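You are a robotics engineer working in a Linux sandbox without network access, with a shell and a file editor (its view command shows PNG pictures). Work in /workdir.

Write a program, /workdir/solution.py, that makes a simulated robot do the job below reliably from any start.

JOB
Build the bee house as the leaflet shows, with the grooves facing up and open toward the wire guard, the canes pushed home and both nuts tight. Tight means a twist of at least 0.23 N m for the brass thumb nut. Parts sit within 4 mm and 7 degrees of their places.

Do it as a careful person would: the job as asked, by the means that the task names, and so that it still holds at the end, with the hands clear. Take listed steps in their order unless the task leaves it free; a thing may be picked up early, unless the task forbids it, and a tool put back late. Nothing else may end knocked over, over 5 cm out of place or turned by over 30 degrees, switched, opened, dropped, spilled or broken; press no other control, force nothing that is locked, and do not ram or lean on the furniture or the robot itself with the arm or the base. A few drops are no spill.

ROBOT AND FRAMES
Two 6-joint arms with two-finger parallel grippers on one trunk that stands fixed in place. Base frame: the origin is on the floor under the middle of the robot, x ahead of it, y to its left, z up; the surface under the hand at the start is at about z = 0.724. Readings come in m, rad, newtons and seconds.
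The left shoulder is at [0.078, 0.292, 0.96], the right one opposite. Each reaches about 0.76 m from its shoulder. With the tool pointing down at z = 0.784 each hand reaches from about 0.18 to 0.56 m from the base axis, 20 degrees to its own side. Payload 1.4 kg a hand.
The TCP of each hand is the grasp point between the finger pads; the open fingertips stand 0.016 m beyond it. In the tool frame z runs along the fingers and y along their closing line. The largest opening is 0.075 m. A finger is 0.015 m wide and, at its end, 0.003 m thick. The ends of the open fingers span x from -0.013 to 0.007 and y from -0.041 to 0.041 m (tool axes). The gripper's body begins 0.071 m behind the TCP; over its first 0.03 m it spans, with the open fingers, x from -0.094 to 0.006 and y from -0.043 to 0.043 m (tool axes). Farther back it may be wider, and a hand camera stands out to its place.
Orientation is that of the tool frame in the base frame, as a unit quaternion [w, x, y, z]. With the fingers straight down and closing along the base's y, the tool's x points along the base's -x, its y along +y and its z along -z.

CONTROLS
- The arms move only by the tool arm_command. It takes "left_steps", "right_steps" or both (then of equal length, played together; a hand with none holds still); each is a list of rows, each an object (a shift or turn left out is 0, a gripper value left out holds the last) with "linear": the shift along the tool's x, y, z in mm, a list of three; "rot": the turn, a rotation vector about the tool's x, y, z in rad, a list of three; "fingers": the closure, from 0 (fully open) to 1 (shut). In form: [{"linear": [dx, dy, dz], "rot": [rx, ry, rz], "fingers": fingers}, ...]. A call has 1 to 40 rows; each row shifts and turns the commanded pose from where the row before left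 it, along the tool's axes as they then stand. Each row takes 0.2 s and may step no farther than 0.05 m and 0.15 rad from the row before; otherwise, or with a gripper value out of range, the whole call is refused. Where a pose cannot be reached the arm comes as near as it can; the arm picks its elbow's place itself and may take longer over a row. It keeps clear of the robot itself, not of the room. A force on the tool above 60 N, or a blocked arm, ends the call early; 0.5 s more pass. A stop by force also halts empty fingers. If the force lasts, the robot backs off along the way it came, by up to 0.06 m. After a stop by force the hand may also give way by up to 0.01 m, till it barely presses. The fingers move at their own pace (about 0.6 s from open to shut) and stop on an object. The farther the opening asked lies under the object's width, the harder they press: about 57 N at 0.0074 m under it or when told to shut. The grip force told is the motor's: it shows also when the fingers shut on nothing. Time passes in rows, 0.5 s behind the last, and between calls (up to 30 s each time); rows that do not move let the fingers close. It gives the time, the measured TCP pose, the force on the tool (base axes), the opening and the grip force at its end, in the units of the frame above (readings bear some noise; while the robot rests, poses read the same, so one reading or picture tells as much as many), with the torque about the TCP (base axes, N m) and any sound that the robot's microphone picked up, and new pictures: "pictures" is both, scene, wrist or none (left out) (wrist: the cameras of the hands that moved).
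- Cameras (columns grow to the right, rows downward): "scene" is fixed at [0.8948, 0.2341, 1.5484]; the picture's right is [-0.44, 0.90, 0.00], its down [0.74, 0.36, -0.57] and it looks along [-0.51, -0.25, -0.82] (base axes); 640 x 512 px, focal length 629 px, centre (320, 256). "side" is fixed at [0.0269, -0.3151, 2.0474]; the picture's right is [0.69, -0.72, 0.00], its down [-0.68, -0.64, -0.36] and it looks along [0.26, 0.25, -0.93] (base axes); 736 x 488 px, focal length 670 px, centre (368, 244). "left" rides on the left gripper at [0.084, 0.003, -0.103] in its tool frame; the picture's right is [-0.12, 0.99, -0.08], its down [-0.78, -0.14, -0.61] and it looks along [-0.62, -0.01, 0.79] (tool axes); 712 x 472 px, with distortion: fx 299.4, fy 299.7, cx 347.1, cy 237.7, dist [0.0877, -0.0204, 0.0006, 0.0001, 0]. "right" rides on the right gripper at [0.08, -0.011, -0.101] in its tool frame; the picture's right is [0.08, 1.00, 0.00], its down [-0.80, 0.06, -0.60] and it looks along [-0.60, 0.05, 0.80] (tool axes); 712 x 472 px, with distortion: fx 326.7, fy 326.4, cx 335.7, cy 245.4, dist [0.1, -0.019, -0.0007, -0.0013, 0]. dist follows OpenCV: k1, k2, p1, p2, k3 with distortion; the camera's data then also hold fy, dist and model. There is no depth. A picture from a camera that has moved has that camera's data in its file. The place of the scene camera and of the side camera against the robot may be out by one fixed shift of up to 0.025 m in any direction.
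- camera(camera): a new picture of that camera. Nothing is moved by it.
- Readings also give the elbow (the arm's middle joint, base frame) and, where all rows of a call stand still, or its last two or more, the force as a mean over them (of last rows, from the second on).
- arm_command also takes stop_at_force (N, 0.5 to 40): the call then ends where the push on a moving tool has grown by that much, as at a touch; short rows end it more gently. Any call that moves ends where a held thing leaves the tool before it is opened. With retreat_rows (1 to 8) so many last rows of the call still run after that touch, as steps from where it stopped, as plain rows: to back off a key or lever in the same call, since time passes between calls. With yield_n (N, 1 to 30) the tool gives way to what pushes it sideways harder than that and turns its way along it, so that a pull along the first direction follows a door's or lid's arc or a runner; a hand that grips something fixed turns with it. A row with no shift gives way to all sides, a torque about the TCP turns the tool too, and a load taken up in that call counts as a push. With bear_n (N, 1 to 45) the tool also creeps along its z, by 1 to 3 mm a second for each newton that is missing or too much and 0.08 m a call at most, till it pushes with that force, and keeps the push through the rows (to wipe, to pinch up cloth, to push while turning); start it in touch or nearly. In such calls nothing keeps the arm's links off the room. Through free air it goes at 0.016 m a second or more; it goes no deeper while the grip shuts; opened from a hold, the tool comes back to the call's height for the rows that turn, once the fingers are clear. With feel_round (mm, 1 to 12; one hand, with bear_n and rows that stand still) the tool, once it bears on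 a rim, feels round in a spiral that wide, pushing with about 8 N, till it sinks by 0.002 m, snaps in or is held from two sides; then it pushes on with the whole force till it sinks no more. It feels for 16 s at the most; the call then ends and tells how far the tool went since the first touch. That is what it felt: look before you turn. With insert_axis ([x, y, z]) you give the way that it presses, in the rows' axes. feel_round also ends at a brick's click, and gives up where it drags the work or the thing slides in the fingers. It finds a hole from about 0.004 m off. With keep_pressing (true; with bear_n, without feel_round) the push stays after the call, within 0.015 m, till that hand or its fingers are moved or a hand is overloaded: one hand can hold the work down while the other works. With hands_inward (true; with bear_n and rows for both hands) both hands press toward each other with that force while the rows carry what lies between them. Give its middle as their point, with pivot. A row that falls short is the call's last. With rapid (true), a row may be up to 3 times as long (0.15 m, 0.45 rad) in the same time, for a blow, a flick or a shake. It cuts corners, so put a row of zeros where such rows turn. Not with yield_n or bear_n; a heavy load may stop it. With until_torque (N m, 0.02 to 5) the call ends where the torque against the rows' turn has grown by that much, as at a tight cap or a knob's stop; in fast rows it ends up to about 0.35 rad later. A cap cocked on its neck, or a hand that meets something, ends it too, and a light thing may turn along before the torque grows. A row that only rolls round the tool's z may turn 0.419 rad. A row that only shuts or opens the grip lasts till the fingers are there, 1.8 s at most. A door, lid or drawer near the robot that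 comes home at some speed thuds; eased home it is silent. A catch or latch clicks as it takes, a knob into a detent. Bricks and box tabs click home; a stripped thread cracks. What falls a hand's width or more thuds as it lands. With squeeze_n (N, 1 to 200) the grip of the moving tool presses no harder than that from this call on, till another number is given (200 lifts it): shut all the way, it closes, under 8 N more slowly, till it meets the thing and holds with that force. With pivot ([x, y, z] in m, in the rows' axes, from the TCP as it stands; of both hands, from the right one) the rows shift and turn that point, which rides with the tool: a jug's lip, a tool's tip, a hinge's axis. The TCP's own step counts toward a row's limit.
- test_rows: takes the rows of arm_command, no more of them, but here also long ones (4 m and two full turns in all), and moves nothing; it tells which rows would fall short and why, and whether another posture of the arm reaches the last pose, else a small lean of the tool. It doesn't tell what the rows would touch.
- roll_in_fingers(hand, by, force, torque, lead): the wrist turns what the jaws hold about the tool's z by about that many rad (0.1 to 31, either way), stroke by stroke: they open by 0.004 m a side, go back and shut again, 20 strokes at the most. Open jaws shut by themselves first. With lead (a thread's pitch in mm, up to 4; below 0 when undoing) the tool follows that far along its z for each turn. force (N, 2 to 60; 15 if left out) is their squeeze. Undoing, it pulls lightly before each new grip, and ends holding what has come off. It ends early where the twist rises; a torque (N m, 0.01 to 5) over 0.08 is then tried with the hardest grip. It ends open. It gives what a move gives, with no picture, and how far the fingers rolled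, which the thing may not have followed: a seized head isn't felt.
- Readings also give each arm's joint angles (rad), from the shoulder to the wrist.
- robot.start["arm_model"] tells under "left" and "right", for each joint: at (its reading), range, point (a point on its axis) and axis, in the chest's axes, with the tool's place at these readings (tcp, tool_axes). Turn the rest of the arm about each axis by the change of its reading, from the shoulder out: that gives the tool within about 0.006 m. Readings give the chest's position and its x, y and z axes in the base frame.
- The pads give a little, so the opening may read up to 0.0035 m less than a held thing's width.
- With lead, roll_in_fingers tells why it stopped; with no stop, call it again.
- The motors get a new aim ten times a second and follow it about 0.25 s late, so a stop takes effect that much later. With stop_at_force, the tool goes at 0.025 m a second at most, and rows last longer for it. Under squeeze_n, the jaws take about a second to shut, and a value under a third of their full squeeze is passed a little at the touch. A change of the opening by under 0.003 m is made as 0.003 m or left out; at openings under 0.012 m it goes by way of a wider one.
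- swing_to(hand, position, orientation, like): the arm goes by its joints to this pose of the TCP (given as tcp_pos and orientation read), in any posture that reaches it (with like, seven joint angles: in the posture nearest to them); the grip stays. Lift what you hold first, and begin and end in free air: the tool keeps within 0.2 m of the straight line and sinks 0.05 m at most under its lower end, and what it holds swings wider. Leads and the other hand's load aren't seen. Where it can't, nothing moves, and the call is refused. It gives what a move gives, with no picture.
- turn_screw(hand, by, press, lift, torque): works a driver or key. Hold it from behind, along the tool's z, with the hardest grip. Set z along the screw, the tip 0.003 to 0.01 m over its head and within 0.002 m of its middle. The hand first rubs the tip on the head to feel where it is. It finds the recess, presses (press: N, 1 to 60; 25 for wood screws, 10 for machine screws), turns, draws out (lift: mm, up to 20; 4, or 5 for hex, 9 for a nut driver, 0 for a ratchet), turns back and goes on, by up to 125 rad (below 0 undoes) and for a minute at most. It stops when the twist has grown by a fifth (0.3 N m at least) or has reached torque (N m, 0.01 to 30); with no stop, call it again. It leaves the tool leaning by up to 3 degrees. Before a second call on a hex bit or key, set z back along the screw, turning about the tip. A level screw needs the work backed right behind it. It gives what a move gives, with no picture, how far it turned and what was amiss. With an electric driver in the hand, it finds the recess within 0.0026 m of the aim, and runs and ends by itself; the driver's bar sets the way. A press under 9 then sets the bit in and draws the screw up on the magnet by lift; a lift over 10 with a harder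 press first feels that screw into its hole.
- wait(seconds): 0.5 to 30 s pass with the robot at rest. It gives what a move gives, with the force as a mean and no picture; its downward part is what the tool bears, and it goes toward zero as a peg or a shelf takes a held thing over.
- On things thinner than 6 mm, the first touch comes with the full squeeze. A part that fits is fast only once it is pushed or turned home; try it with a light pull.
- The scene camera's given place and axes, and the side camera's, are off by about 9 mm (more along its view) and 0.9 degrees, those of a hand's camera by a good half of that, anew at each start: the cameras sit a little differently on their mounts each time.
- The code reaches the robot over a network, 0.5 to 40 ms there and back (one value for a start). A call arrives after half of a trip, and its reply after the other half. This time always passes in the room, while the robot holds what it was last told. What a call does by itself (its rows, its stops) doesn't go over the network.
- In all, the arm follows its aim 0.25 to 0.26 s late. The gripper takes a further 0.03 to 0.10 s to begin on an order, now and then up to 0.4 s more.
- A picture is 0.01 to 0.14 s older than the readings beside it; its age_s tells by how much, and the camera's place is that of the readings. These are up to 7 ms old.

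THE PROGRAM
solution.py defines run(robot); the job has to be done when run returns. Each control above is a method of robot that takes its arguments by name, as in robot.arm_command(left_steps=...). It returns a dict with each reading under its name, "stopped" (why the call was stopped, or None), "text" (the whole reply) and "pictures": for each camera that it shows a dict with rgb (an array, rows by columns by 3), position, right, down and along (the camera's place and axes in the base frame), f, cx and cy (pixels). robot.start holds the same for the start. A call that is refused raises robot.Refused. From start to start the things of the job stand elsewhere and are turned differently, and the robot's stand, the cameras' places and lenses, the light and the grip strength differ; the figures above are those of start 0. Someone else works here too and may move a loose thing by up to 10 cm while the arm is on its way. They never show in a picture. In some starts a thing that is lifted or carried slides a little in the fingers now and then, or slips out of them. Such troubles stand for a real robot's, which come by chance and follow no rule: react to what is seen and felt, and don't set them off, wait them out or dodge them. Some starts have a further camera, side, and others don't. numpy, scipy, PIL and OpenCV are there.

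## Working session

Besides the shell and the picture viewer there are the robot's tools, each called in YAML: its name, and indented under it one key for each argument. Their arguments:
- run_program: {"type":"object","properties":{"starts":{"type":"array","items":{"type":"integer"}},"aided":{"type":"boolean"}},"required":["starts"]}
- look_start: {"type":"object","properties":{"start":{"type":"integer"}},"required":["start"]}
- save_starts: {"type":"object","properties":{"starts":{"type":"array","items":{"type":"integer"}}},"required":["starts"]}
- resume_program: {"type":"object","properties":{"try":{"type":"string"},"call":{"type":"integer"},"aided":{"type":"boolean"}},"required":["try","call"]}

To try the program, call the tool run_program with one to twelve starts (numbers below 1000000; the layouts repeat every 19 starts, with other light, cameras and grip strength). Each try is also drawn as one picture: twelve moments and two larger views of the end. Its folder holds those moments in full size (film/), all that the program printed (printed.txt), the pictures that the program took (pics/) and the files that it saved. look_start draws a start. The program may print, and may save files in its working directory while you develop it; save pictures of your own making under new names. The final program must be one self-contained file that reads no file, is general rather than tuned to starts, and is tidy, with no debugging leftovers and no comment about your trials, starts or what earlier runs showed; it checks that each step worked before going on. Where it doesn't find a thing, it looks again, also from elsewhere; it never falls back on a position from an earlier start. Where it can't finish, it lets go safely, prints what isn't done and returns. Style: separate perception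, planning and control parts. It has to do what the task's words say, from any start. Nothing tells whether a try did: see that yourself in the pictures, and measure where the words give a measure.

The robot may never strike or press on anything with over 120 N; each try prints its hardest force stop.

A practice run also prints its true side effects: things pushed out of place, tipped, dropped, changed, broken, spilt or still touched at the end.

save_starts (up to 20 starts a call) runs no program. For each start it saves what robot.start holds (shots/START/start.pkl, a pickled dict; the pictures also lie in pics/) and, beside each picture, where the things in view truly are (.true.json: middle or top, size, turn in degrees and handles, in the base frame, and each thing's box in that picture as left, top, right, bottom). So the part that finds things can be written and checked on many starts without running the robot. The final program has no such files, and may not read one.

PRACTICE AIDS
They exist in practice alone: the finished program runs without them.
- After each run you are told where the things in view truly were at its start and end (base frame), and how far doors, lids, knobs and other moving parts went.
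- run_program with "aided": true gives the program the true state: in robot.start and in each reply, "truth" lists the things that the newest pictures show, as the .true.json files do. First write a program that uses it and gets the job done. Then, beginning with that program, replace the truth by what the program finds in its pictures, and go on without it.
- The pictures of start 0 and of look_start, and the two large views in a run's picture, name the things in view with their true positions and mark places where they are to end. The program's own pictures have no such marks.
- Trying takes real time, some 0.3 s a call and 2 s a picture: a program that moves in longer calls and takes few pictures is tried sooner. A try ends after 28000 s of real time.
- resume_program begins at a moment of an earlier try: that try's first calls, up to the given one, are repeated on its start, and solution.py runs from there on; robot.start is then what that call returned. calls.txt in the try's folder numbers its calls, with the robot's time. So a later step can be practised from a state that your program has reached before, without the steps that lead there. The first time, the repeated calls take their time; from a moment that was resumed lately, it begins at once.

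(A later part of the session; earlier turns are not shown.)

```bash
cd /workdir && cat src/50*
```

```text
# =============================================================================
# Planning: the leaflet's steps, grasps and free paths
# =============================================================================

OPEN = 75.0
# Where the house should stand (x, y, yaw) so that the hands reach it from the step with this part on.
WORK_PLACES = {CANE: (418.0, -25.0, 0.0), SHORT_WALL: (385.0, -10.0, 0.0)}
WORK_SPREAD = np.array([[14.0, 0, 0], [0, 60, 6], [0, 0, 7]])


class Setback(Exception):
    """A step did not work out; it may be tried again."""


@dataclass(eq=False)
class Goal:
    """A part's seat in the floor's frame and the way out of it.

    Along that way lie the gates, where the part has to find a hole or a rod, the distance from
    which it is clear of the house, and the slack within which it may be let go.
    """

    shape: Shape
    seat: np.ndarray
    way_out: np.ndarray
    gates: tuple
    clear: float
    slack: float
    part: Part = None

    def at(self, distance):
        return shift(*np.multiply.outer(self.way_out, distance)) @ self.seat

    @property
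    def gap(self):
        """How far the worse end of the part is out of its seat."""
        return (transform(self.part.local - self.seat, self.shape.bounds * X) @ self.way_out).max()


def leaflet_steps():
    """The steps of the leaflet; the goals within one step may be reached in any order."""
    def layer(shape, y, level):
        height = DECK + 16 * level
        return Goal(shape, pose(0, y, height), Z, (ROD_TOP - height, DOWEL_TOP - height), ROD_TOP - height + 16, 18)

    def cane(y):
        return Goal(CANE, pose(BORE_DEPTH - 100, y, STACK_TOP - BORE_Z), -X, (BORE_DEPTH,), BORE_DEPTH + 16, 62)

    def wall(shape, x, y, yaw):
        return Goal(shape, pose(x, y, DECK - SLOT_DEPTH, yaw), Z, (SLOT_DEPTH,), 104, 7)

    def on_rods(shape, x, y, height, slack):
        return Goal(shape, pose(x, y, height), Z, (ROD_TOP - height,), ROD_TOP - height + 16, slack)

    return [*([layer(PALE_TRAY, ROD_Y, level), layer(DARK_TRAY, -ROD_Y, level)] for level in range(3)),
            [layer(BLOCK, y, 3) for y in (ROD_Y, -ROD_Y)],
            [cane(y + offset) for y in (-ROD_Y, ROD_Y) for offset in (-BORE_Y, BORE_Y)],
            [wall(SHORT_WALL, 0, y, 0) for y in (0, SIDE_SLOT, -SIDE_SLOT)],
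            [wall(LONG_WALL, BACK_SLOT, 0, 90), wall(GUARD, FRONT_SLOT, 0, 90)],
            [on_rods(ROOF, 0, 0, WALL_TOP, 4)],
            [on_rods(NUT, ROD_X, y, THREAD_TOP, 0) for y in (ROD_Y, -ROD_Y)]]


def entry(goal, gate, forward, attempt):
    """Poses, one for each row, that take a part through a gate; `forward` points from the wrist to the part.

    The part sways from side to side, and it starts short of its place, because it slides away from
    the wrist when it is held up. A wall goes corner first, slides to the slot's end and is levelled.
    """
    search = 0.8 * max(attempt - 1, 0) ** 0.6 * np.array([np.cos(2.4 * attempt), np.sin(2.4 * attempt)])
    count = np.arange(39 if goal.shape in (CANE, *WALLS) else 14 if attempt else 5)
    sway = np.sin(count * np.pi / 2)

    def phases(*values):
        return np.interp(count / count[-1], (0, 0.53, 0.68, 0.92, 1), values)

    if goal.shape is CANE:
        return (shift(0, phases(1, 1, 0.7, 0.2, 0) * (search[0] + 2.5 * sway), phases(1, 0.7, 0.2, 0, 0) * (search[1] + 2.5))
                @ goal.at(gate - phases(-3, 6, 9, 13, 14)))
    if goal.shape in WALLS:
        end = np.sign(forward[0]) * goal.shape.bounds[1, 0]
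        corner = pose(end + np.sign(end) * phases(-12, -12, 7, 5, 0), phases(1, 1, 0.3, 0.5, 0) * (search[0] + 5 * sway),
                      tilt=phases(1, 1, 1, 0, 0) * -380 / end)
        return goal.at(gate - phases(-3, 8, 7, 7, 7)) @ corner @ shift(-end)
    aside = 0.6 * np.r_[search, 0] + np.outer(min(attempt, 1) * phases(1, 1, 1, 0.3, 0) * sway, np.cross(2.5 * Z, forward))
    return goal.at(gate - phases(-2, 2, 3.5, 6, 7)) @ pose(*(aside - 0.4 * forward).T)


class Grasps:
    """Tool poses in a part's frame, each with a cost; the part's width there, and how wide to open for it."""

    def __init__(self, width, opening, places, yaws=(0, 180), tilts=(-30, -15, 0, 10, 20, 30, 40, 50)):
        self.width, self.opening = width, opening
        rows = [(*place, yaw, tilt) for place in places for yaw in yaws for tilt in tilts]
        x, y, lowest, cost, yaw, self.tilts = np.array(rows, float).T
        turn = pose(yaw=yaw, tilt=self.tilts) @ DOWN
        pad = rotate(turn, [0, 0, 9])
        tip = rotate(turn, [[-8, 0, 16], [5.5, 0, 16]])[..., 2].min(-1)
        self.tools = shift(x - pad[:, 0], y - pad[:, 1], lowest - tip) @ turn
        self.costs = cost + (np.abs(self.tilts - 10) / 35) ** 3

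    def holds(self, width):
        return -4.5 < width - self.width < 2.5


def places_along(xs, lowest, unbalance):
    return [(x, 0, lowest, (x / unbalance) ** 2) for x in sorted({side * x for x in xs for side in (-1, 1)})]


GRASPS = {
    PALE_TRAY: Grasps(45, 58, places_along((0, 18, 36), 3.5, 25)),
    DARK_TRAY: Grasps(45, 58, places_along((0, 18, 36), 3.5, 25)),
    BLOCK: Grasps(45, 58, places_along((0, 18, 36), 6, 25)),
    CANE: Grasps(12, 26, [(x, 0, -5.5, 3 * (abs(x) < 20)) for x in (-42, -10, 10, 42)]),
    SHORT_WALL: Grasps(8, 22, places_along((0, 18, 36), 78, 22)),
    LONG_WALL: Grasps(8, 22, places_along((0, 20, 40), 81, 22)),
    GUARD: Grasps(8, 22, places_along((0, 20, 40), 78, 22)),
    ROOF: Grasps(17.2, 36, [(x - 5, 0, 14.5, (x / 18) ** 2) for x in (-30, -15, 0, 15, 30)]),
    NUT: Grasps(23.6, 40, [(0, 0, 11, 0)], yaws=range(0, 360, 30)),
    FLOOR: Grasps(45, 53, [(x, y, z, z / 12 - 5) for x in (-36, 36) for y in (-ROD_Y, ROD_Y) for z in (60, 76)]),
}


def alike_turns(shape):
    """The turns about its z that leave a shape as it was."""
    return pose(yaw=np.arange(0, 360, 360 / shape.symmetry if shape.symmetry else 30))


def placed(frames, solids):
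    return transform(frames, solids.reshape(-1, 3)).reshape(frames.shape[:-2] + solids.shape)


def gaps(moving, fixed, most=16.0):
    """For each set of moving solids its least distance from the fixed ones, by separating axes."""
    result = np.full(len(moving), most)
    fixed_low, fixed_high = fixed.min(1) - most, fixed.max(1) + most
    normals, sides = face_planes(fixed)[..., :3], fixed[:, [1, 2, 4]] - fixed[:, :1]
    for start in range(0, len(moving), 300):
        some = moving[start:start + 300]
        near = ((some.min(2)[:, :, None] < fixed_high) & (some.max(2)[:, :, None] > fixed_low)).all(-1)
        number, solid, other = np.nonzero(near)
        own = some[number, solid]
        ridges = own[:, [1, 3, 5, 7, 2, 4]] - own[:, [0, 2, 4, 6, 0, 0]]
        crossed = np.cross(ridges[:, :, None], sides[other, None]).reshape(-1, 18, 3)
        axes = np.concatenate([face_planes(own)[..., :3], normals[other], unit(crossed + 1e-4 * Z)], 1)
        mine, theirs = own @ axes.mT, fixed[other] @ axes.mT
        apart = np.maximum(mine.min(1) - theirs.max(1), theirs.min(1) - mine.max(1)).max(1)
        np.minimum.at(result, start + number, apart)
    return result


def arm_solids(arm, joints, tools, width, load=NO_SOLIDS):
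    """The solids of an arm from its elbow on, with a load that is given in the tool frame."""
    links = arm.links(joints)
    return np.concatenate([placed(tools, np.concatenate([gripper_solids(width), WRIST_SOLIDS, load]))]
                          + [placed(links[link], solid[None]) for link, solid in LINK_SOLIDS.items()], -3)


def blinded(arm, tools):
    """At which tool poses the chest hides the fingers' surroundings from the hand's camera."""
    eye, spot = (transform(tools, point) - CHEST_SOLID[7] for point in (arm.mount()[:3, 3], 30 * X + 16 * Z))
    return (eye[..., 0] < 0) & (np.abs(eye[..., 1] + CHEST_SOLID[7, 1]) < CHEST_SOLID[7, 1]) & (np.cross(eye, spot)[..., 1] < 0)


def risks(arm, tools, width, obstacles, load=NO_SOLIDS):
    """For each tool pose a cost that rises near joint limits and obstacles, and is infinite beyond them."""
    flat = tools.reshape(-1, 4, 4)
    result = np.full(len(flat), np.inf)
    near = np.flatnonzero((arm.margin(arm.nominal_joints(flat)) > -0.08) & ~blinded(arm, flat))
    joints = arm.joints(flat[near])
    margin = arm.margin(joints)
    near, joints, margin = near[margin > 0], joints[margin > 0], margin[margin > 0]
    gap = gaps(arm_solids(arm, joints, flat[near], width, load), obstacles)
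    result[near] = np.where(gap > 0.5, 6 * np.exp(-margin / 0.1) + 12 * np.exp(-np.abs(gap) / 2.2), np.inf)
    return result.reshape(tools.shape[:-2])


class Planner:
    """Chooses hands, grasps, resting places, viewpoints and paths from what is known of the room."""

    REGRASP = 7.0

    def __init__(self, room, hands):
        self.room, self.hands = room, hands
        self.chance, self.setbacks = np.random.default_rng(0), 0
        self.ground = ConvexHull(solids_of(room.parts, *room.all(STAND)).reshape(-1, 3)[:, :2]).equations
        self.homes = {hand: self.home(hand) for hand in hands}

    def home(self, hand):
        """A pose at which a hand is clear of the room and out of the other hand's way."""
        x, y, z, tilt = np.array(list(itertools.product((170, 230, 290), (200, 270, 340), (990, 1060), (-30, -15, 0)))).T
        tools = pose(x, -hand.arm.sign * y, z, tilt=tilt) @ DOWN
        gap = gaps(arm_solids(hand.arm, hand.arm.joints(tools), tools, OPEN), self.obstacles(), 40.0)
        return tools[np.argmin(risks(hand.arm, tools, OPEN, self.obstacles()) + (x - y) / 60 - gap / 5)]

    def obstacles(self, *left_out):
        table = corners((100, -900, 600), (1200, 900, self.room.table - 5))
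        return np.concatenate([solids_of(self.room.parts, *left_out), self.room.clutter, [table, CHEST_SOLID]])

    def inland(self, points):
        """How far points lie within the ground on which the parts were found, which is surely table."""
        return -(points[..., :2] @ self.ground[:, :2].T + self.ground[:, 2]).max(-1)

    def taking(self, hand, part, frames, tools):
        """The risk of each grasp for the part lying at each of these poses."""
        grips = frames[..., None, :, :] @ tools
        opening, obstacles = GRASPS[part.shape].opening, self.obstacles(part)
        result = risks(hand.arm, grips, opening, obstacles)
        free = np.isfinite(result)
        result[free] = np.maximum(result[free], risks(hand.arm, shift(z=40) @ grips[free], opening, obstacles))
        return result

    def fitting(self, hand, part, goal, tools):
        """The risk of each grasp for fitting the part, for each of its alike turns."""
        floor, = self.room.all(FLOOR)
        distances = np.array([goal.clear, (goal.clear + goal.slack) / 2, goal.slack, goal.slack / 2, 0])
        frames = floor.pose @ goal.at(distances)[:, None] @ alike_turns(goal.shape)
        width = GRASPS[goal.shape].width + (0 if goal.shape in WALLS else 7)
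        risk = risks(hand.arm, frames[:, :, None] @ tools, width, self.obstacles(part))
        result = np.maximum(risk[:2].max(0), (risk[0] + risk[2]) * 0.7) + np.minimum(risk[3:], 3).mean(0) * 0.4
        return np.where((goal.shape is NUT) & (tools[:, 2, 2] > -0.992), np.inf, result)

    def free_spots(self, part, count=90):
        """Some poses at which a part can rest on the table, well apart from the others."""
        x, y, yaw = self.chance.uniform((200, -420, 0), (560, 420, 360), (4000, 3)).T
        frames = pose(x, y, self.room.table - part.shape.bounds[0, 2], yaw)
        solids = placed(frames, part.shape.solids[:1])
        free = (self.inland(solids).min((1, 2)) > -12) & (self.inland(frames[:, :3, 3]) > 20) & (part.shape not in WALLS)
        free[free] = gaps(solids[free], self.obstacles(part)[:-2]) > 11
        order = np.argsort(np.abs(y[free]) * self.chance.random(free.sum()) ** 2)
        return frames[free][order[:count]]

    def free_slots(self):
        rack, = self.room.all(WALL_RACK)
        taken = np.array([wall.local[1, 3] for wall in self.room.parts if wall.parent is rack])
        return np.array([rack.pose @ pose(0, y, RACK_BOTTOM, yaw) for y in RACK_SLOTS for yaw in (0, 180)
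                         if (np.abs(taken - y) > 10).all()])

    def stopovers(self, part, goal):
        """Resting places for a change of grasp, the cost of each grasp there, and the cost from there to the goal."""
        grasps, spots = GRASPS[part.shape], self.free_spots(part)
        there = np.stack([self.taking(hand, part, spots, grasps.tools) for hand in self.hands], 1)
        final = np.array([self.fitting(hand, part, goal, grasps.tools).min(0) for hand in self.hands])
        onward = (there + final + grasps.costs).min((1, 2)) + self.REGRASP
        by_another = (there + onward[:, None, None]).min(0, initial=np.inf)
        return spots, there, np.minimum(onward, (there + by_another + grasps.costs).min((1, 2)) + self.REGRASP)

    def choose(self, goals):
        """The cheapest next move toward one of the goals: (cost, goal, part, hand, grasp); setbacks vary the choice."""
        options = []
        for goal in goals:
            grasps = GRASPS[goal.shape]
            for part in self.room.loose(goal.shape):
                first = np.array([self.taking(hand, part, part.pose, grasps.tools) for hand in self.hands])
                first += self.setbacks * self.chance.random(first.shape)
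                final = np.array([self.fitting(hand, part, goal, grasps.tools).min(0) for hand in self.hands])
                options.append([first + grasps.costs + final, first + grasps.costs, goal, part])
        if not options:
            raise Setback(f"a {goals[0].shape.name} is missing")
        for option in sorted(options, key=lambda option: option[1].min()):
            direct, first, goal, part = option
            if min(other[0].min() for other in options) > first.min() + self.REGRASP + 3:
                _, there, onward = self.stopovers(part, goal)
                option[0] = np.minimum(direct, first + (there + onward[:, None, None]).min(0, initial=np.inf))
        costs, _, goal, part = min(options, key=lambda option: option[0].min())
        side, number = np.unravel_index(costs.argmin(), costs.shape)
        return costs.min(), goal, part, self.hands[side], GRASPS[part.shape].tools[number]

    def destination(self, hand, goals):
        """The goal that suits the part in a hand best, and where to put it down first if it needs a new grasp."""
        part, grasp = hand.held, inverse(hand.held.local)[None]
        options = [(self.fitting(hand, part, goal, grasp).min() + 4 * self.setbacks * self.chance.random(), goal, None)
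                   for goal in goals if goal.shape is part.shape]
        for _, goal, _ in list(options):
            if min(option[0] for option in options) > self.REGRASP:
                spots, _, onward = self.stopovers(part, goal)
                costs = self.taking(hand, part, spots, grasp)[:, 0] + np.minimum(onward, 100)
                options += [(cost, goal, spot) for cost, spot in zip(costs, spots)]
        cost, goal, spot = min(options, key=lambda option: option[0])
        if cost == np.inf:
            raise Setback(f"the {part.shape.name} can neither be fitted nor put down")
        return goal, spot

    def resting_place(self, hand):
        spots = self.free_slots() if hand.held.shape in WALLS else self.free_spots(hand.held)
        costs = self.taking(hand, hand.held, spots, inverse(hand.held.local)[None])
        if costs.min(initial=np.inf) == np.inf:
            raise Setback(f"there is no room to put the {hand.held.shape.name} down")
        return spots[costs.argmin()]

    def release_distance(self, hand, goal):
        """How near to its seat a hand can bring its part and still open."""
        floor, = self.room.all(FLOOR)
        distances = np.arange(goal.slack + 1.0)
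        tools = floor.pose @ goal.at(distances) @ inverse(hand.held.local)
        solids = arm_solids(hand.arm, hand.arm.joints(tools), tools, GRASPS[goal.shape].width + 7)
        return distances[gaps(solids, self.obstacles(hand.held)) > 2].min(initial=goal.slack)

    def slide(self, part):
        """How to slide a flat part to where it is easier to take: (cost, hand, pose of the shut fingers, shift)."""
        grasps, obstacles = GRASPS[part.shape], self.obstacles(part)
        moves = self.chance.uniform((-140, -120), (80, 120), (200, 2))
        ways = shift(*np.linspace(0, moves, 8).T) @ part.pose
        gap = gaps(placed(ways.reshape(-1, 4, 4), part.shape.solids), obstacles[:-2]).reshape(ways.shape[:2])
        free = (gap.min(1) > min(gap[0, 0] - 1, 6)) & (self.inland(ways[:, -1, :3, 3]) > 35)
        moves, ends = shift(*moves[free][:60].T), ways[free][:60, -1]
        there = np.min([self.taking(hand, part, ends, grasps.tools) + grasps.costs for hand in self.hands], (0, 2))
        yaw, tilt = np.array(list(itertools.product(range(0, 360, 20), (0, 15, 30, 45)))).T
        tools = pose(*part.middle[:2], part.solids[..., 2].max() + tilt / 15, yaw, tilt) @ DOWN @ shift(z=-16)
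        costs = np.array([risks(hand.arm, shift(z=np.array([[0], [30]])) @ tools, 0, obstacles).max(0) + tilt / 30
                          + risks(hand.arm, moves[:, None] @ tools, 0, obstacles) for hand in self.hands])
        costs += (there + norm(moves[:, :3, 3]) / 60)[:, None]
        if costs.min(initial=np.inf) == np.inf:
            return np.inf, None, None, None
        side, move, number = np.unravel_index(costs.argmin(), costs.shape)
        return costs.min(), self.hands[side], inverse(part.pose) @ tools[number], moves[move]

    def push(self, part, goal):
        """A hand that can push a part home, and the pose of its shut fingers in the part's frame."""
        low, high = part.shape.bounds
        if part.shape is CANE:
            lean, yaw, tilt = np.array(list(itertools.product((15, 25), (-90, 90), (0, 20, 40)))).T
            tools, costs = pose(low[0] - 1, 0, -4, tilt=lean) @ pose(yaw=yaw, tilt=tilt), lean / 10
        else:
            x, yaw, tilt = np.array(list(itertools.product((0, -38, 38), range(0, 360, 30), (0, 15, 30)))).T
            tools, costs = pose(x, 0, high[2] + tilt / 15, yaw, tilt), np.abs(x) / 15 + tilt / 20
        tools = tools @ DOWN @ shift(z=-16)
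        frames = self.room.all(FLOOR)[0].pose @ goal.at(np.array([0, goal.slack + 10]))[:, None]
        risk = np.array([risks(hand.arm, frames @ tools, 0, self.obstacles(part)).max(0) for hand in self.hands])
        side, number = np.unravel_index((risk + costs).argmin(), risk.shape)
        if risk[side, number] == np.inf:
            raise Setback(f"the {part.shape.name} cannot be pushed home")
        return self.hands[side], tools[number]

    def floor_path(self, place):
        """Poses along which the floor can slide past the other things to near a work place."""
        floor, = self.room.all(FLOOR)
        start = coordinates(floor.pose)[[0, 1, 3]]
        misses = self.chance.normal(size=(500, 3)) * self.chance.random((500, 1)) * 1.5
        ends = place + misses @ WORK_SPREAD
        vias = start + self.chance.uniform((-220, -70, -25), (0, 70, 25), (500, 3)) * self.chance.random((500, 1)) ** 0.3
        turned = np.where(self.chance.random((500, 1)) < 0.5, vias, np.c_[vias[:, :2], ends[:, 2]])
        legs = [np.linspace(a, b, 12, axis=1) for a, b in itertools.pairwise([start + 0 * vias, vias, turned, ends])]
        ways = np.concatenate(legs, 1)
        frames = pose(ways[..., 0], ways[..., 1], floor.pose[2, 3], ways[..., 2])
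        others = self.obstacles(*self.room.family(floor))[:-2]
        outline = corners(FLOOR.bounds[0], (*FLOOR.bounds[1, :2], DECK))[None]
        gap = gaps(placed(frames.reshape(-1, 4, 4), outline), others).reshape(ways.shape[:2])
        costs = (np.exp(-gap / 4).mean(1) * 10 + np.maximum(55 - self.inland(ways).min(1), 0) / 3
                 + norm(misses) ** 2 + norm(np.diff(ways, axis=1)).sum(1) / 80)
        best = frames[costs.argmin()]
        trace("floor path", costs.min(), ways[costs.argmin(), [0, 11, 23, 35]], gap[costs.argmin()].min())
        return best

    def stroke(self, frames):
        """The hand and the grasp that can take the floor farthest along some poses, and how many of them."""
        floor, = self.room.all(FLOOR)
        grasps = GRASPS[FLOOR]
        risk = np.array([risks(hand.arm, floor.pose @ grasps.tools, grasps.opening, self.obstacles())
                         for hand in self.hands])
        others = self.obstacles(*self.room.family(floor))
        along = np.array([risks(hand.arm, frames[:, None] @ grasps.tools, grasps.opening, others) for hand in self.hands])
        costs = np.maximum.accumulate(along, 1) + (risk + grasps.costs)[:, None] - 0.6 * np.arange(len(frames))[:, None]
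        side, last, number = np.unravel_index(costs.argmin(), costs.shape)
        if not np.isfinite(costs.min()):
            raise Setback("the house is out of reach")
        return self.hands[side], grasps.tools[number], last + 1

    def sweep(self, nut):
        """The hand that can turn a nut farthest in one stroke, and its poses relative to the nut's foot."""
        tools = pose(yaw=np.arange(192, -193, -8)) @ shift(z=28) @ DOWN
        strokes = []
        for hand in self.hands:
            risk = risks(hand.arm, shift(*nut.pose[:3, 3]) @ tools, GRASPS[NUT].opening,
                         self.obstacles(*self.room.family(nut.parent)))
            strokes += [(hand, tools[run]) for run in ndimage.find_objects(ndimage.label(risk < 4.5)[0])]
        hand, tools = max(strokes, key=lambda stroke: len(stroke[1]), default=(None, []))
        if len(tools) < 4:
            raise Setback("no hand has room to turn the nut")
        return hand, tools

    def route(self, hand, tool, width):
        """Joint angles along a free way to a tool pose: up, across and down; None if there is none."""
        arm, other = hand.arm, self.other(hand)
        obstacles = np.concatenate([self.obstacles(hand.held), other.solids])
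        width, load = max(width, hand.width), hand.load

        def room_along(joints):
            if not (arm.margin(joints) > -0.06).all():
                return -np.inf
            return gaps(arm_solids(arm, joints, arm.tool(joints), width, load), obstacles)

        def exits(end):
            inward = unit((arm.base + (240, 60 * arm.sign, 0) - end[:3, 3]) * [1, 1, 0])
            for rise, back in itertools.product((0, 35, 70, 115, 170), (0, 50, 120)):
                lifted = shift(z=min(rise, 35)) @ end
                way = np.concatenate([straight(end, lifted), straight(lifted, shift(*back * inward + rise * Z) @ end, 20)])
                joints = arm.joints(way)
                gap = np.atleast_1d(room_along(joints))
                if gap[-1] > 10 and gap.min() >= min(gap[0] - 1.5, 8):
                    yield joints

        def length(joints):
            return np.abs(np.diff(joints, axis=0) * [2, 2, 2, 1, 1, 0.7]).max(1).sum()

        ways = []
        for first, last in itertools.product(exits(arm.tool(hand.joints)), exits(tool)):
            between = np.linspace(first[-1], last[-1], int(length(np.array([first[-1], last[-1]])) / 0.07) + 2)
            ways.append((between, np.concatenate([first, between, last[::-1]])))
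        for between, way in sorted(ways, key=lambda pair: length(pair[1])):
            gap = np.atleast_1d(room_along(between))
            if gap.min() >= min(15, gap[0] - 0.5, gap[-1] - 0.5) > 0:
                return way
        return None

    def other(self, hand):
        return self.hands[1 - self.hands.index(hand)]

    def viewpoints(self, hand, point, parts, height):
        """Tool poses above some height from which a hand's camera sees these parts round a point, the best first."""
        other, camera = self.other(hand), hand.arm.mount()
        yaw, tilt, reach = np.array(list(itertools.product(range(-140, 141, 20), (-30, -15, 0, 15, 30, 45),
                                                           (170, 230, 300, 400))), float).T
        turn = pose(yaw=yaw, tilt=tilt) @ DOWN
        tools = shift(*point) @ turn @ shift(*-transform(camera, np.outer(reach, unit(Z - 0.3 * Y))).T)
        obstacles = np.concatenate([self.obstacles(hand.held), other.solids])
        joints = hand.arm.joints(tools)
        free = (hand.arm.margin(joints) > 0.12) & (tools[:, 2, 3] > self.room.table + height)
        free &= self.inland(tools[:, :3, 3]) > -70
        free[free] = gaps(arm_solids(hand.arm, joints[free], tools[free], OPEN, hand.load), obstacles, 30.0) >= 30
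        view = copy.copy(hand.view)
        view.other_arm = face_planes(other.solids)
        hiders = [face_planes(solids_of(self.room.parts, part)) for part in parts]

        def worth(tool):
            view.pose = tool @ camera
            return np.prod([view_worth(part, view, planes) + 1 for part, planes in zip(parts, hiders)])

        return sorted(tools[free], key=worth, reverse=True)
```

```bash
cd /workdir && cat src/10* src/20*
```

```text
"""Builds the bee house of the leaflet with two arms and their wrist cameras.

Lengths are in millimetres, poses are 4 x 4 matrices in the base frame, joint
angles are in radians and all other angles in degrees.
"""
import contextlib
import copy
import itertools
from dataclasses import dataclass
from functools import cached_property

import cv2
import numpy as np
from scipy import ndimage
from scipy.spatial import ConvexHull
from scipy.spatial.transform import Rotation


# =============================================================================
# Geometry: poses and the kinematics of the arms
# =============================================================================

X, Y, Z = np.eye(3)
DOWN = np.diag([-1.0, 1.0, -1.0, 1.0])


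def rigid(rotation, position):
    rotation, position = np.asarray(rotation, float), np.asarray(position, float)
    result = np.zeros(np.broadcast_shapes(rotation.shape[:-2], position.shape[:-1]) + (4, 4))
    result[..., :3, :3], result[..., :3, 3], result[..., 3, 3] = rotation, position, 1.0
    return result


def shift(x=0.0, y=0.0, z=0.0):
    return rigid(np.eye(3), np.stack(np.broadcast_arrays(x, y, z), -1))


def spin(axis, radians):
    """Rotation about the x (0), y (1) or z (2) axis."""
    result = np.zeros(np.shape(radians) + (4, 4))
    i, j = (axis + 1) % 3, (axis + 2) % 3
    result[..., axis, axis] = result[..., 3, 3] = 1.0
    result[..., i, i] = result[..., j, j] = np.cos(radians)
    result[..., j, i], result[..., i, j] = np.sin(radians), -np.sin(radians)
    return result


def pose(x=0.0, y=0.0, z=0.0, yaw=0.0, tilt=0.0, lean=0.0):
    """A pose that is turned about z, leans about its x and has its nose tilted up."""
    return shift(x, y, z) @ spin(2, np.radians(yaw)) @ spin(0, np.radians(lean)) @ spin(1, -np.radians(tilt))


def coordinates(frame):
    """The six arguments of pose() that give this pose."""
    yaw = np.arctan2(-frame[..., 0, 1], frame[..., 1, 1])
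    tilt = np.arctan2(frame[..., 2, 0], frame[..., 2, 2])
    lean = np.arcsin(np.clip(frame[..., 2, 1], -1, 1))
    return np.concatenate([frame[..., :3, 3], np.degrees(np.stack([yaw, tilt, lean], -1))], -1)


def inverse(frame):
    back = np.swapaxes(frame[..., :3, :3], -1, -2)
    return rigid(back, -(back @ frame[..., :3, 3:])[..., 0])


def rotate(frame, vectors):
    return np.asarray(vectors, float) @ np.swapaxes(frame[..., :3, :3], -1, -2)


def transform(frame, points):
    points = np.asarray(points, float)
    origin = frame[..., :3, 3] if points.ndim == 1 else frame[..., None, :3, 3]
    return rotate(frame, points) + origin


def twist(step):
    """The pose given by a shift and a rotation vector."""
    return rigid(Rotation.from_rotvec(step[..., 3:]).as_matrix(), step[..., :3])


def untwist(frame):
    return np.concatenate([frame[..., :3, 3], Rotation.from_matrix(frame[..., :3, :3]).as_rotvec()], -1)


def norm(vectors):
    return np.linalg.norm(vectors, axis=-1)


def unit(vectors):
    return vectors / np.maximum(norm(vectors), 1e-9)[..., None]


def dot(a, b):
    return np.sum(a * b, axis=-1)


def wrap(degrees):
    return (degrees + 180.0) % 360.0 - 180.0


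def straight(start, end, step=10.0):
    """Poses along the straight way from one pose to another, both included."""
    move = untwist(inverse(start) @ end)
    count = int(max(norm(move[:3]), 200 * norm(move[3:])) / step) + 2
    return start @ twist(np.outer(np.linspace(0, 1, count), move))


class Placed:
    """Something with a pose; while it is attached to a parent, it moves with it."""

    def __init__(self, frame):
        self.local, self.parent = frame, None

    @property
    def pose(self):
        return self.parent.pose @ self.local if self.parent else self.local

    @pose.setter
    def pose(self, frame):
        self.local = inverse(self.parent.pose) @ frame if self.parent else frame

    def attach(self, parent):
        frame, self.parent = self.pose, parent
        self.pose = twist(untwist(frame))


class Kinematics:
    """One arm: what its joint readings mean, and where its tool truly is for them."""

    LOW = np.array([-2.583, -1.535, 0.035, -1.535, 0.035, -2.059])
    HIGH = np.array([3.019, 2.059, 3.054, 1.535, 3.106, 2.059])
    UPPER_ARM, FOREARM, WRIST, HAND = 264.0, (245.0, 60.0), 74.0, (166.3, -44.0)
    TOOL_AXES = spin(1, np.pi / 2)
    # The errors, six of each: joint offsets, joint sag per N m, twist of the shoulder, twist of the camera.
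    USUAL = np.r_[0, 0.003, -0.007, 0, 0, 0, 0, 0.0007, 0.0013, 0.013, 0.023, 0, 0, 0, 0, 0, -0.013, 0, np.zeros(6)]
    SPREAD = np.r_[0.02, 0.012, 0.012, 0.05, 0.04, 0.05, 1e-6, 0.0005, 0.0005, 0.003, 0.005, 1e-6,
                   4, 4, 4, 0.007, 0.008, 1e-6, 4, 4, 4, 0.006, 0.006, 0.006]

    def __init__(self, side):
        self.sign = 1 if side == "right" else -1
        self.base = np.array([60.0, -300.0 * self.sign, 960.0])
        self.errors = self.USUAL.copy()
        self.bracket = np.eye(4)

    def links(self, joints):
        """The frames of the six joints and of the tool."""
        q, sign = np.moveaxis(joints, -1, 0), self.sign
        steps = [shift(*self.base) @ spin(2, sign * q[0]),
                 shift(20) @ spin(1, q[1]),
                 shift(z=self.UPPER_ARM) @ spin(1, q[2] - np.pi / 2),
                 shift(self.FOREARM[0], 0, self.FOREARM[1]) @ spin(1, q[3]),
                 shift(self.WRIST) @ spin(2, sign * (np.pi / 2 - q[4])),
                 spin(0, sign * q[5]),
                 shift(self.HAND[0], 0, self.HAND[1]) @ self.TOOL_AXES]
        return list(itertools.accumulate(steps, np.matmul))

    def nominal_tool(self, joints):
        return self.links(joints)[-1]

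    def nominal_joints(self, tool):
        """Joint angles for a tool pose, with the elbow up; the arm is stretched where it is too far."""
        wrist = transform(tool, [self.HAND[1], 0, -self.HAND[0]]) - self.base
        azimuth = np.arctan2(wrist[..., 1], wrist[..., 0])
        local = spin(2, -azimuth) @ tool
        sweep = np.arcsin(np.clip(local[..., 1, 2], -1, 1))
        pitch = np.arctan2(-local[..., 2, 2], local[..., 0, 2])
        reach = norm(wrist[..., :2]) - 20 - self.WRIST * np.cos(pitch)
        height = wrist[..., 2] + self.WRIST * np.sin(pitch)
        upper, fore = self.UPPER_ARM, np.hypot(*self.FOREARM)
        bend = np.arccos(np.clip((reach ** 2 + height ** 2 - upper ** 2 - fore ** 2) / (2 * upper * fore), -1, 0.999))
        shoulder = np.arctan2(reach, height) - np.arctan2(fore * np.sin(bend), upper + fore * np.cos(bend))
        elbow = bend + np.arctan2(self.FOREARM[1], self.FOREARM[0])
        rest = spin(2, -sweep) @ spin(1, -pitch) @ local @ self.TOOL_AXES.T
        roll = np.arctan2(rest[..., 2, 1], rest[..., 1, 1])
        return np.stack([self.sign * azimuth, shoulder, elbow, pitch - shoulder - elbow + np.pi / 2,
                         np.pi / 2 - self.sign * sweep, self.sign * roll], -1)

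    def gravity(self, joints):
        """The torque of the arm's weight at each joint (N m)."""
        links = self.links(joints)
        masses = [(1, 1.47, (0, 0, 132)), (2, 0.98, (122, 0, 30)), (3, 0.47, (37, 0, 0)), (5, 1.0, (50, 0, -3))]
        axes = [(2, self.sign), (1, 1), (1, 1), (1, 1), (2, -self.sign), (0, self.sign)]
        torques = []
        for joint, (axis, sign) in enumerate(axes):
            lever = sum(mass * (transform(links[link], centre) - links[joint][..., :3, 3])
                        for link, mass, centre in masses if link >= joint)
            torques.append(sign * dot(links[joint][..., :3, axis], np.cross(lever, -0.00981 * Z)))
        return np.stack(torques, -1)

    def torques(self, joints, force):
        """The torque at each joint (N m) that makes the fingertips push with a force."""
        nudged = joints[..., None, :] + np.r_[np.zeros((1, 6)), 1e-3 * np.eye(6)]
        tips = transform(self.nominal_tool(nudged), 12 * Z)
        return (tips[..., 1:, :] - tips[..., :1, :]) @ force

    def joint_error(self, joints, errors):
        return errors[..., :6] + errors[..., 6:12] * self.gravity(joints)

    def seat(self, errors):
        return shift(*self.base) @ twist(errors[..., 12:18]) @ shift(*-self.base)

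    def tool(self, joints, errors=None):
        errors = self.errors if errors is None else errors
        return self.seat(errors) @ self.nominal_tool(joints + self.joint_error(joints, errors))

    def mount(self, errors=None):
        """The camera's pose in the tool frame."""
        errors = self.errors if errors is None else errors
        return rigid(np.eye(3), errors[..., 18:21]) @ self.bracket @ twist(errors[..., 18:] * [0, 0, 0, 1, 1, 1])

    def joints(self, tool):
        """The joint readings at which the tool truly has this pose."""
        true = self.nominal_joints(inverse(self.seat(self.errors)) @ tool)
        return true - self.joint_error(true - self.errors[:6], self.errors)

    def margin(self, joints):
        """The least distance of any joint from its limit or of the elbow from straight (rad)."""
        room = np.minimum(joints - self.LOW, self.HIGH - joints).min(-1)
        return np.minimum(room, 0.5 * (joints[..., 2] - 0.45))


# =============================================================================
# Shapes: the parts of the kit and the gripper
# =============================================================================

CORNERS = np.array(list(itertools.product((0, 1), repeat=3)))
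FACES = [(0, 1, 3, 2), (4, 6, 7, 5), (0, 4, 5, 1), (2, 3, 7, 6), (0, 2, 6, 4), (1, 5, 7, 3)]


def corners(low, high):
    return np.where(CORNERS, high, low).astype(float)


def face_planes(solids):
    """The outward planes of solids that are given by their eight corners."""
    faces = solids[..., FACES, :]
    normal = unit(np.cross(faces[..., 2, :] - faces[..., 0, :], faces[..., 3, :] - faces[..., 1, :]))
    middle = faces.mean(-2)
    normal *= np.sign(dot(normal, middle - solids.mean(-2, keepdims=True)))[..., None]
    return np.concatenate([normal, -dot(normal, middle)[..., None]], -1)


class Shape:
    """What a part looks like and where it is solid, in a frame under its middle with x toward its back.

    Each edge sample has a point, a tangent, the normals of the faces that meet there, the direction
    of its darker side, a radius if it is the outline of a round bar, its length and a weight.
    """

    EDGE = np.dtype([(name, float, 3) for name in ("point", "tangent", "face", "other", "dark")]
                    + [(name, float) for name in ("radius", "length", "weight")])

    def __init__(self, name, level, symmetry=1, hue=(0, 0)):
        self.name, self.level, self.symmetry, self.hue = name, level, symmetry, hue
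        self.edges = np.zeros(0, self.EDGE)
        self.boxes = np.zeros((0, 2, 3))
        self.solids = np.zeros((0, 8, 3))

    def add(self, points, **fields):
        edges = np.zeros(len(points), self.EDGE)
        edges["point"] = points
        for name, value in fields.items():
            edges[name] = value
        self.edges = np.concatenate([self.edges, edges])

    def line(self, start, end, face=0.0, other=0.0, dark=0.0, radius=0.0, weight=1.0):
        start, end = np.array(start, float), np.array(end, float)
        length = norm(end - start)
        count = int(np.ceil(length / 3.7))
        points = start + np.outer((np.arange(count) + 0.5) / count, end - start)
        self.add(points, tangent=unit(end - start), face=face, other=other, dark=dark, radius=radius,
                 length=length / count, weight=weight)

    def ring(self, centre, radius, face, hole=True, weight=1.0):
        angles = np.linspace(0, 2 * np.pi, 16, endpoint=False)
        across = np.roll(face, 1)
        outward = np.outer(np.cos(angles), across) + np.outer(np.sin(angles), np.cross(face, across))
        self.add(centre + radius * outward, tangent=np.cross(face, outward), face=face,
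                 other=0.0 if hole else outward, dark=-outward * hole, length=radius * np.pi / 8, weight=weight)

    def pit(self, x0, x1, y0, y1, z, open_front=False):
        self.line((x0, y0, z), (x1, y0, z), Z, dark=Y)
        self.line((x0, y1, z), (x1, y1, z), Z, dark=-Y)
        self.line((x1, y0, z), (x1, y1, z), Z, dark=-X)
        if not open_front:
            self.line((x0, y0, z), (x0, y1, z), Z, dark=X)

    def bulk(self, low, high, round_axes=0.0):
        middle, half = np.add(low, high) / 2, np.subtract(high, low) / 2 * (1 - 0.3 * np.asarray(round_axes))
        self.boxes = np.concatenate([self.boxes, [[low, high]]])
        self.solids = np.concatenate([self.solids, [corners(middle - half, middle + half)]])

    def box(self, low, high, foot=0.4):
        self.bulk(low, high)
        points = corners(low, high)
        for i, j in itertools.combinations(range(8), 2):
            shared = np.flatnonzero(CORNERS[i] == CORNERS[j])
            weight = foot if CORNERS[j, 2] == 0 else 1.0
            if len(shared) == 2 and weight:
                face, other = (np.eye(3)[axis] * (2 * CORNERS[i, axis] - 1) for axis in shared)
                self.line(points[i], points[j], face, other, weight=weight)

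    def bar(self, start, end, radius, weight=1.0):
        across = 1 - np.abs(unit(np.subtract(end, start)))
        self.bulk(start - radius * across, end + radius * across, across)
        for side in (-1, 1):
            self.line(start, end, radius=side * radius, weight=weight)

    @cached_property
    def bounds(self):
        return np.array([self.boxes[:, 0].min(0), self.boxes[:, 1].max(0)])

    @cached_property
    def planes(self):
        return face_planes(self.solids)

    @cached_property
    def weight(self):
        """In newtons, if it is made of wood."""
        return 6e-6 * np.diff(self.boxes, axis=1).prod(-1).sum()

    @cached_property
    def half_turn(self):
        """The move that turns the shape round within its own outline."""
        return pose(self.bounds[:, 0].sum(), yaw=180)


DECK, DOWEL_TOP, THREAD_TOP, ROD_TOP, ROD_X, ROD_Y = 26.0, 96.0, 120.0, 126.0, 25.0, 34.5
SIDE_SLOT, FRONT_SLOT, BACK_SLOT = 69.0, -64.0, 58.0
SLOT_DEPTH, STACK_TOP, WALL_TOP, BORE_Y, BORE_Z, BORE_DEPTH = 14.0, 98.0, 102.0, 12.4, 12.0, 94.0


def floor_shape():
    shape = Shape("floor", DECK)
    shape.box((-78, -83, 0), (71, 83, DECK))
    for y in (-SIDE_SLOT, 0, SIDE_SLOT):
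        shape.pit(-50.3, 50.3, y - 4.3, y + 4.3, DECK)
    for x in (FRONT_SLOT, BACK_SLOT):
        shape.pit(x - 4.3, x + 4.3, -73.3, 73.3, DECK)
    for y in (-ROD_Y, ROD_Y):
        shape.bar((-ROD_X, y, DECK), (-ROD_X, y, DOWEL_TOP - 2), 2.95)
        shape.bar((ROD_X, y, DECK), (ROD_X, y, ROD_TOP - 24), 2.5)
        shape.bar((ROD_X, y, ROD_TOP - 24), (ROD_X, y, THREAD_TOP), 2.9)
        shape.bar((ROD_X, y, THREAD_TOP), (ROD_X, y, ROD_TOP), 2.4)
    return shape


def layer_shape(name, height, grooves=(), hue=(0, 0)):
    shape = Shape(name, height, hue=hue)
    shape.box((-49.9, -22.45, 0), (49.9, 22.45, height))
    for x in (-ROD_X, ROD_X):
        shape.ring((x, 0, height), 3.4, Z, weight=2.0)
    for (inner, outer, end), side in itertools.product(grooves, (-1, 1)):
        shape.pit(-49.9, end, *sorted((side * inner, side * outer)), height, open_front=True)
    if grooves:
        point = shape.edges["point"]
        gaps = [(np.abs(point[:, 1]) > inner - 1) & (np.abs(point[:, 1]) < outer + 1) for inner, outer, _ in grooves]
        shape.edges = shape.edges[~(np.any(gaps, 0) & (point[:, 0] < -49.8) & (point[:, 2] == height))]
    return shape


def block_ends_shape():
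    """The places on both ends of a block where its bores may be."""
    shape = Shape("block ends", 0.0)
    for end, y in itertools.product((-1, 1), (-BORE_Y, BORE_Y)):
        shape.ring((51 * end, y, BORE_Z), 6.3, end * X)
    return shape


def wall_shape(name, half_length, wired=False):
    shape = Shape(name, 90.0, symmetry=2)
    shape.box((-half_length, -3.85, 0.2), (half_length, 3.85, 89.8), foot=1.0)
    if wired:
        for side in (-1, 1):
            shape.line((-63, 4 * side, 81), (63, 4 * side, 81), side * Y)
            for x in (-64, 64):
                shape.line((x, 4 * side, 20), (x, 4 * side, 80), side * Y)
    return shape


def cane_shape():
    shape = Shape("cane", 0.0, symmetry=2, hue=(-1.0, 0.9))
    shape.bar((-49, 0, 0), (49, 0, 0), 6.0)
    for end in (-1, 1):
        shape.ring((end * 49.5, 0, 0), 5.9, end * X, hole=False, weight=0.7)
        shape.ring((end * 50, 0, 0), 4.0, end * X)
    return shape


def roof_shape():
    shape = Shape("roof", 12.0, hue=(0.8, -0.3))
    shape.box((-81.9, -82, 0), (70.1, 82, 12))
    shape.box((-81.4, -8.6, 12), (69.4, 8.6, 26.2))
    for y in (-ROD_Y, ROD_Y):
        shape.ring((ROD_X, y, 12), 3.4, Z, weight=4.0)
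    return shape


def nut_shape():
    shape = Shape("nut", 26.2, symmetry=0, hue=(0, 0.5))
    shape.bar((0, 0, 0), (0, 0, 15.8), 7.3)
    shape.bar((0, 0, 15.8), (0, 0, 26.2), 11.8)
    shape.ring((0, 0, 26.2), 11.7, Z, hole=False)
    shape.ring((0, 0, 26.2), 3.15, Z, weight=2.0)
    shape.ring((0, 0, 15.8), 11.8, -Z, hole=False, weight=0.4)
    shape.ring((0, 0, 0), 7.3, -Z, hole=False)
    return shape


def plate_shape(name, half_length, half_width, height):
    shape = Shape(name, height, symmetry=2)
    shape.box((-half_length, -half_width, 0), (half_length, half_width, height))
    return shape


RACK_SLOTS, RACK_BOTTOM, CANE_HEIGHT = (-56.0, -28.0, 0.0, 28.0, 56.0), 5.7, 12.0


def loaded_rack_shape():
    shape = plate_shape("loaded wall rack", 82, 68, 20)
    shape.level = RACK_BOTTOM + 90
    for y, half_length in zip(RACK_SLOTS, (49.5, 72.7, 49.5, 72.7, 49.5)):
        shape.box((-half_length, y - 3.85, 20), (half_length, y + 3.85, shape.level))
    return shape


def stand_shape():
    """A leaflet stand from behind, with its frame in the left end of its foot."""
    shape = Shape("leaflet stand", 3.0)
    shape.line((-95, 84, 3), (-95, -80, 3), Z, dark=-X)
    shape.line((-95, 84, 3), (85, 84, 3), Z, dark=Y)
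    shape.line((-80, 1, 3), (60, 1, 3), Z, weight=0.5)
    shape.bulk((-95, -337, 0), (95, 84, 3))
    board = corners((91, -337, 0), (97, 84, 310)) - 180 * np.outer(CORNERS[:, 2], X)
    gussets = corners((-85, -255, 0), (93, 3, 215)) + np.outer(CORNERS[:, 2] * (52 - 175 * CORNERS[:, 0]), X)
    shape.solids = np.concatenate([shape.solids, [board, gussets]])
    return shape


FLOOR, ROOF, CANE, NUT, STAND = floor_shape(), roof_shape(), cane_shape(), nut_shape(), stand_shape()
PALE_TRAY = layer_shape("pale tray", 16.0, [(8.15, 16.9, 40.1)])
DARK_TRAY = layer_shape("dark tray", 16.0, [(6.15, 10.85, 40.6), (14.15, 18.85, 40.6)])
BLOCK, BLOCK_ENDS = layer_shape("cane block", 24.0, hue=(-1.0, 0)), block_ends_shape()
SHORT_WALL, LONG_WALL = wall_shape("short wall", 49.6), wall_shape("long wall", 72.7)
GUARD = wall_shape("wire guard", 72.7, wired=True)
WALLS = SHORT_WALL, LONG_WALL, GUARD
WALL_RACK, LOADED_RACK = plate_shape("wall rack", 82, 68, 20), loaded_rack_shape()
CANE_RACK = plate_shape("cane rack", 30, 70, 1)


def gripper_solids(width):
    """The fingers and the body of the gripper in the tool frame."""
    sections = [(16, -8, 5.5, 3.5), (-13, -31, 7, 8.5), (-43, -66, 7, 21.5), (-57, -93, 7, 26.5), (-72, -94, 7, 26.5)]
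    rims = np.array([[(x, thickness * side, z) for x in (far, near) for side in (0, 1)]
                     for z, far, near, thickness in sections])
    finger = np.stack([rims[1:], rims[:-1]], 2).reshape(-1, 8, 3) + width / 2 * Y
    return np.concatenate([finger, finger * [1, -1, 1], [corners((-94, -44, -100), (7, 44, -70))]])


NO_SOLIDS = np.zeros((0, 8, 3))
WRIST_SOLIDS = np.array([corners((6, -30, -150), (102, 30, -97)), corners((-76, -30, -200), (6, 30, -100))])
LINK_SOLIDS = {2: corners((0, -32, -5), (245, 32, 92)), 3: corners((-35, -46, -35), (105, 46, 50))}
CHEST_SOLID = corners((-100, -425, 797), (160, 425, 855))


class Part(Placed):
    """A thing in the room, with its pose as last seen."""

    def __init__(self, shape, frame):
        super().__init__(frame)
        self.shape = shape
        self.direction_proof = 0.0

    @property
    def solids(self):
        return transform(self.pose, self.shape.solids)

    @property
    def edges(self):
        edges = self.shape.edges.copy()
        edges["point"] = transform(self.pose, edges["point"])
        for name in ("tangent", "face", "other", "dark"):
            edges[name] = rotate(self.pose, edges[name])
        return edges

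    @property
    def planes(self):
        return self.shape.planes @ inverse(self.pose)

    @property
    def middle(self):
        return transform(self.pose, self.shape.bounds.mean(0))

    def covers(self, points, margin=0.0):
        """Which points lie within the part's outline, seen along its z."""
        local, (low, high) = transform(inverse(self.pose), points)[..., :2], self.shape.bounds[:, :2]
        return ((local > low - margin) & (local < high + margin)).all(-1)

    def overlaps(self, others):
        spots = transform(self.pose, np.outer([-0.6, 0, 0.6], X * self.shape.bounds[1, 0]))
        return any(other.covers(spots, 5).any() for other in others)


def solids_of(things, *left_out):
    return np.concatenate([NO_SOLIDS] + [thing.solids for thing in things if thing not in left_out])


def assembly(base, parts):
    """The shape of a part together with those that it carries."""
    if parts == [base]:
        return base.shape
    parts = [Part(part.shape, inverse(base.pose) @ part.pose) for part in parts]
    roofed = any(part.shape is ROOF for part in parts)
    shape = Shape(base.shape.name, WALL_TOP + ROOF.level if roofed else base.shape.level)
    shape.edges, shape.solids = np.concatenate([part.edges for part in parts]), solids_of(parts)
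    shape.boxes = base.shape.boxes
    return shape
```

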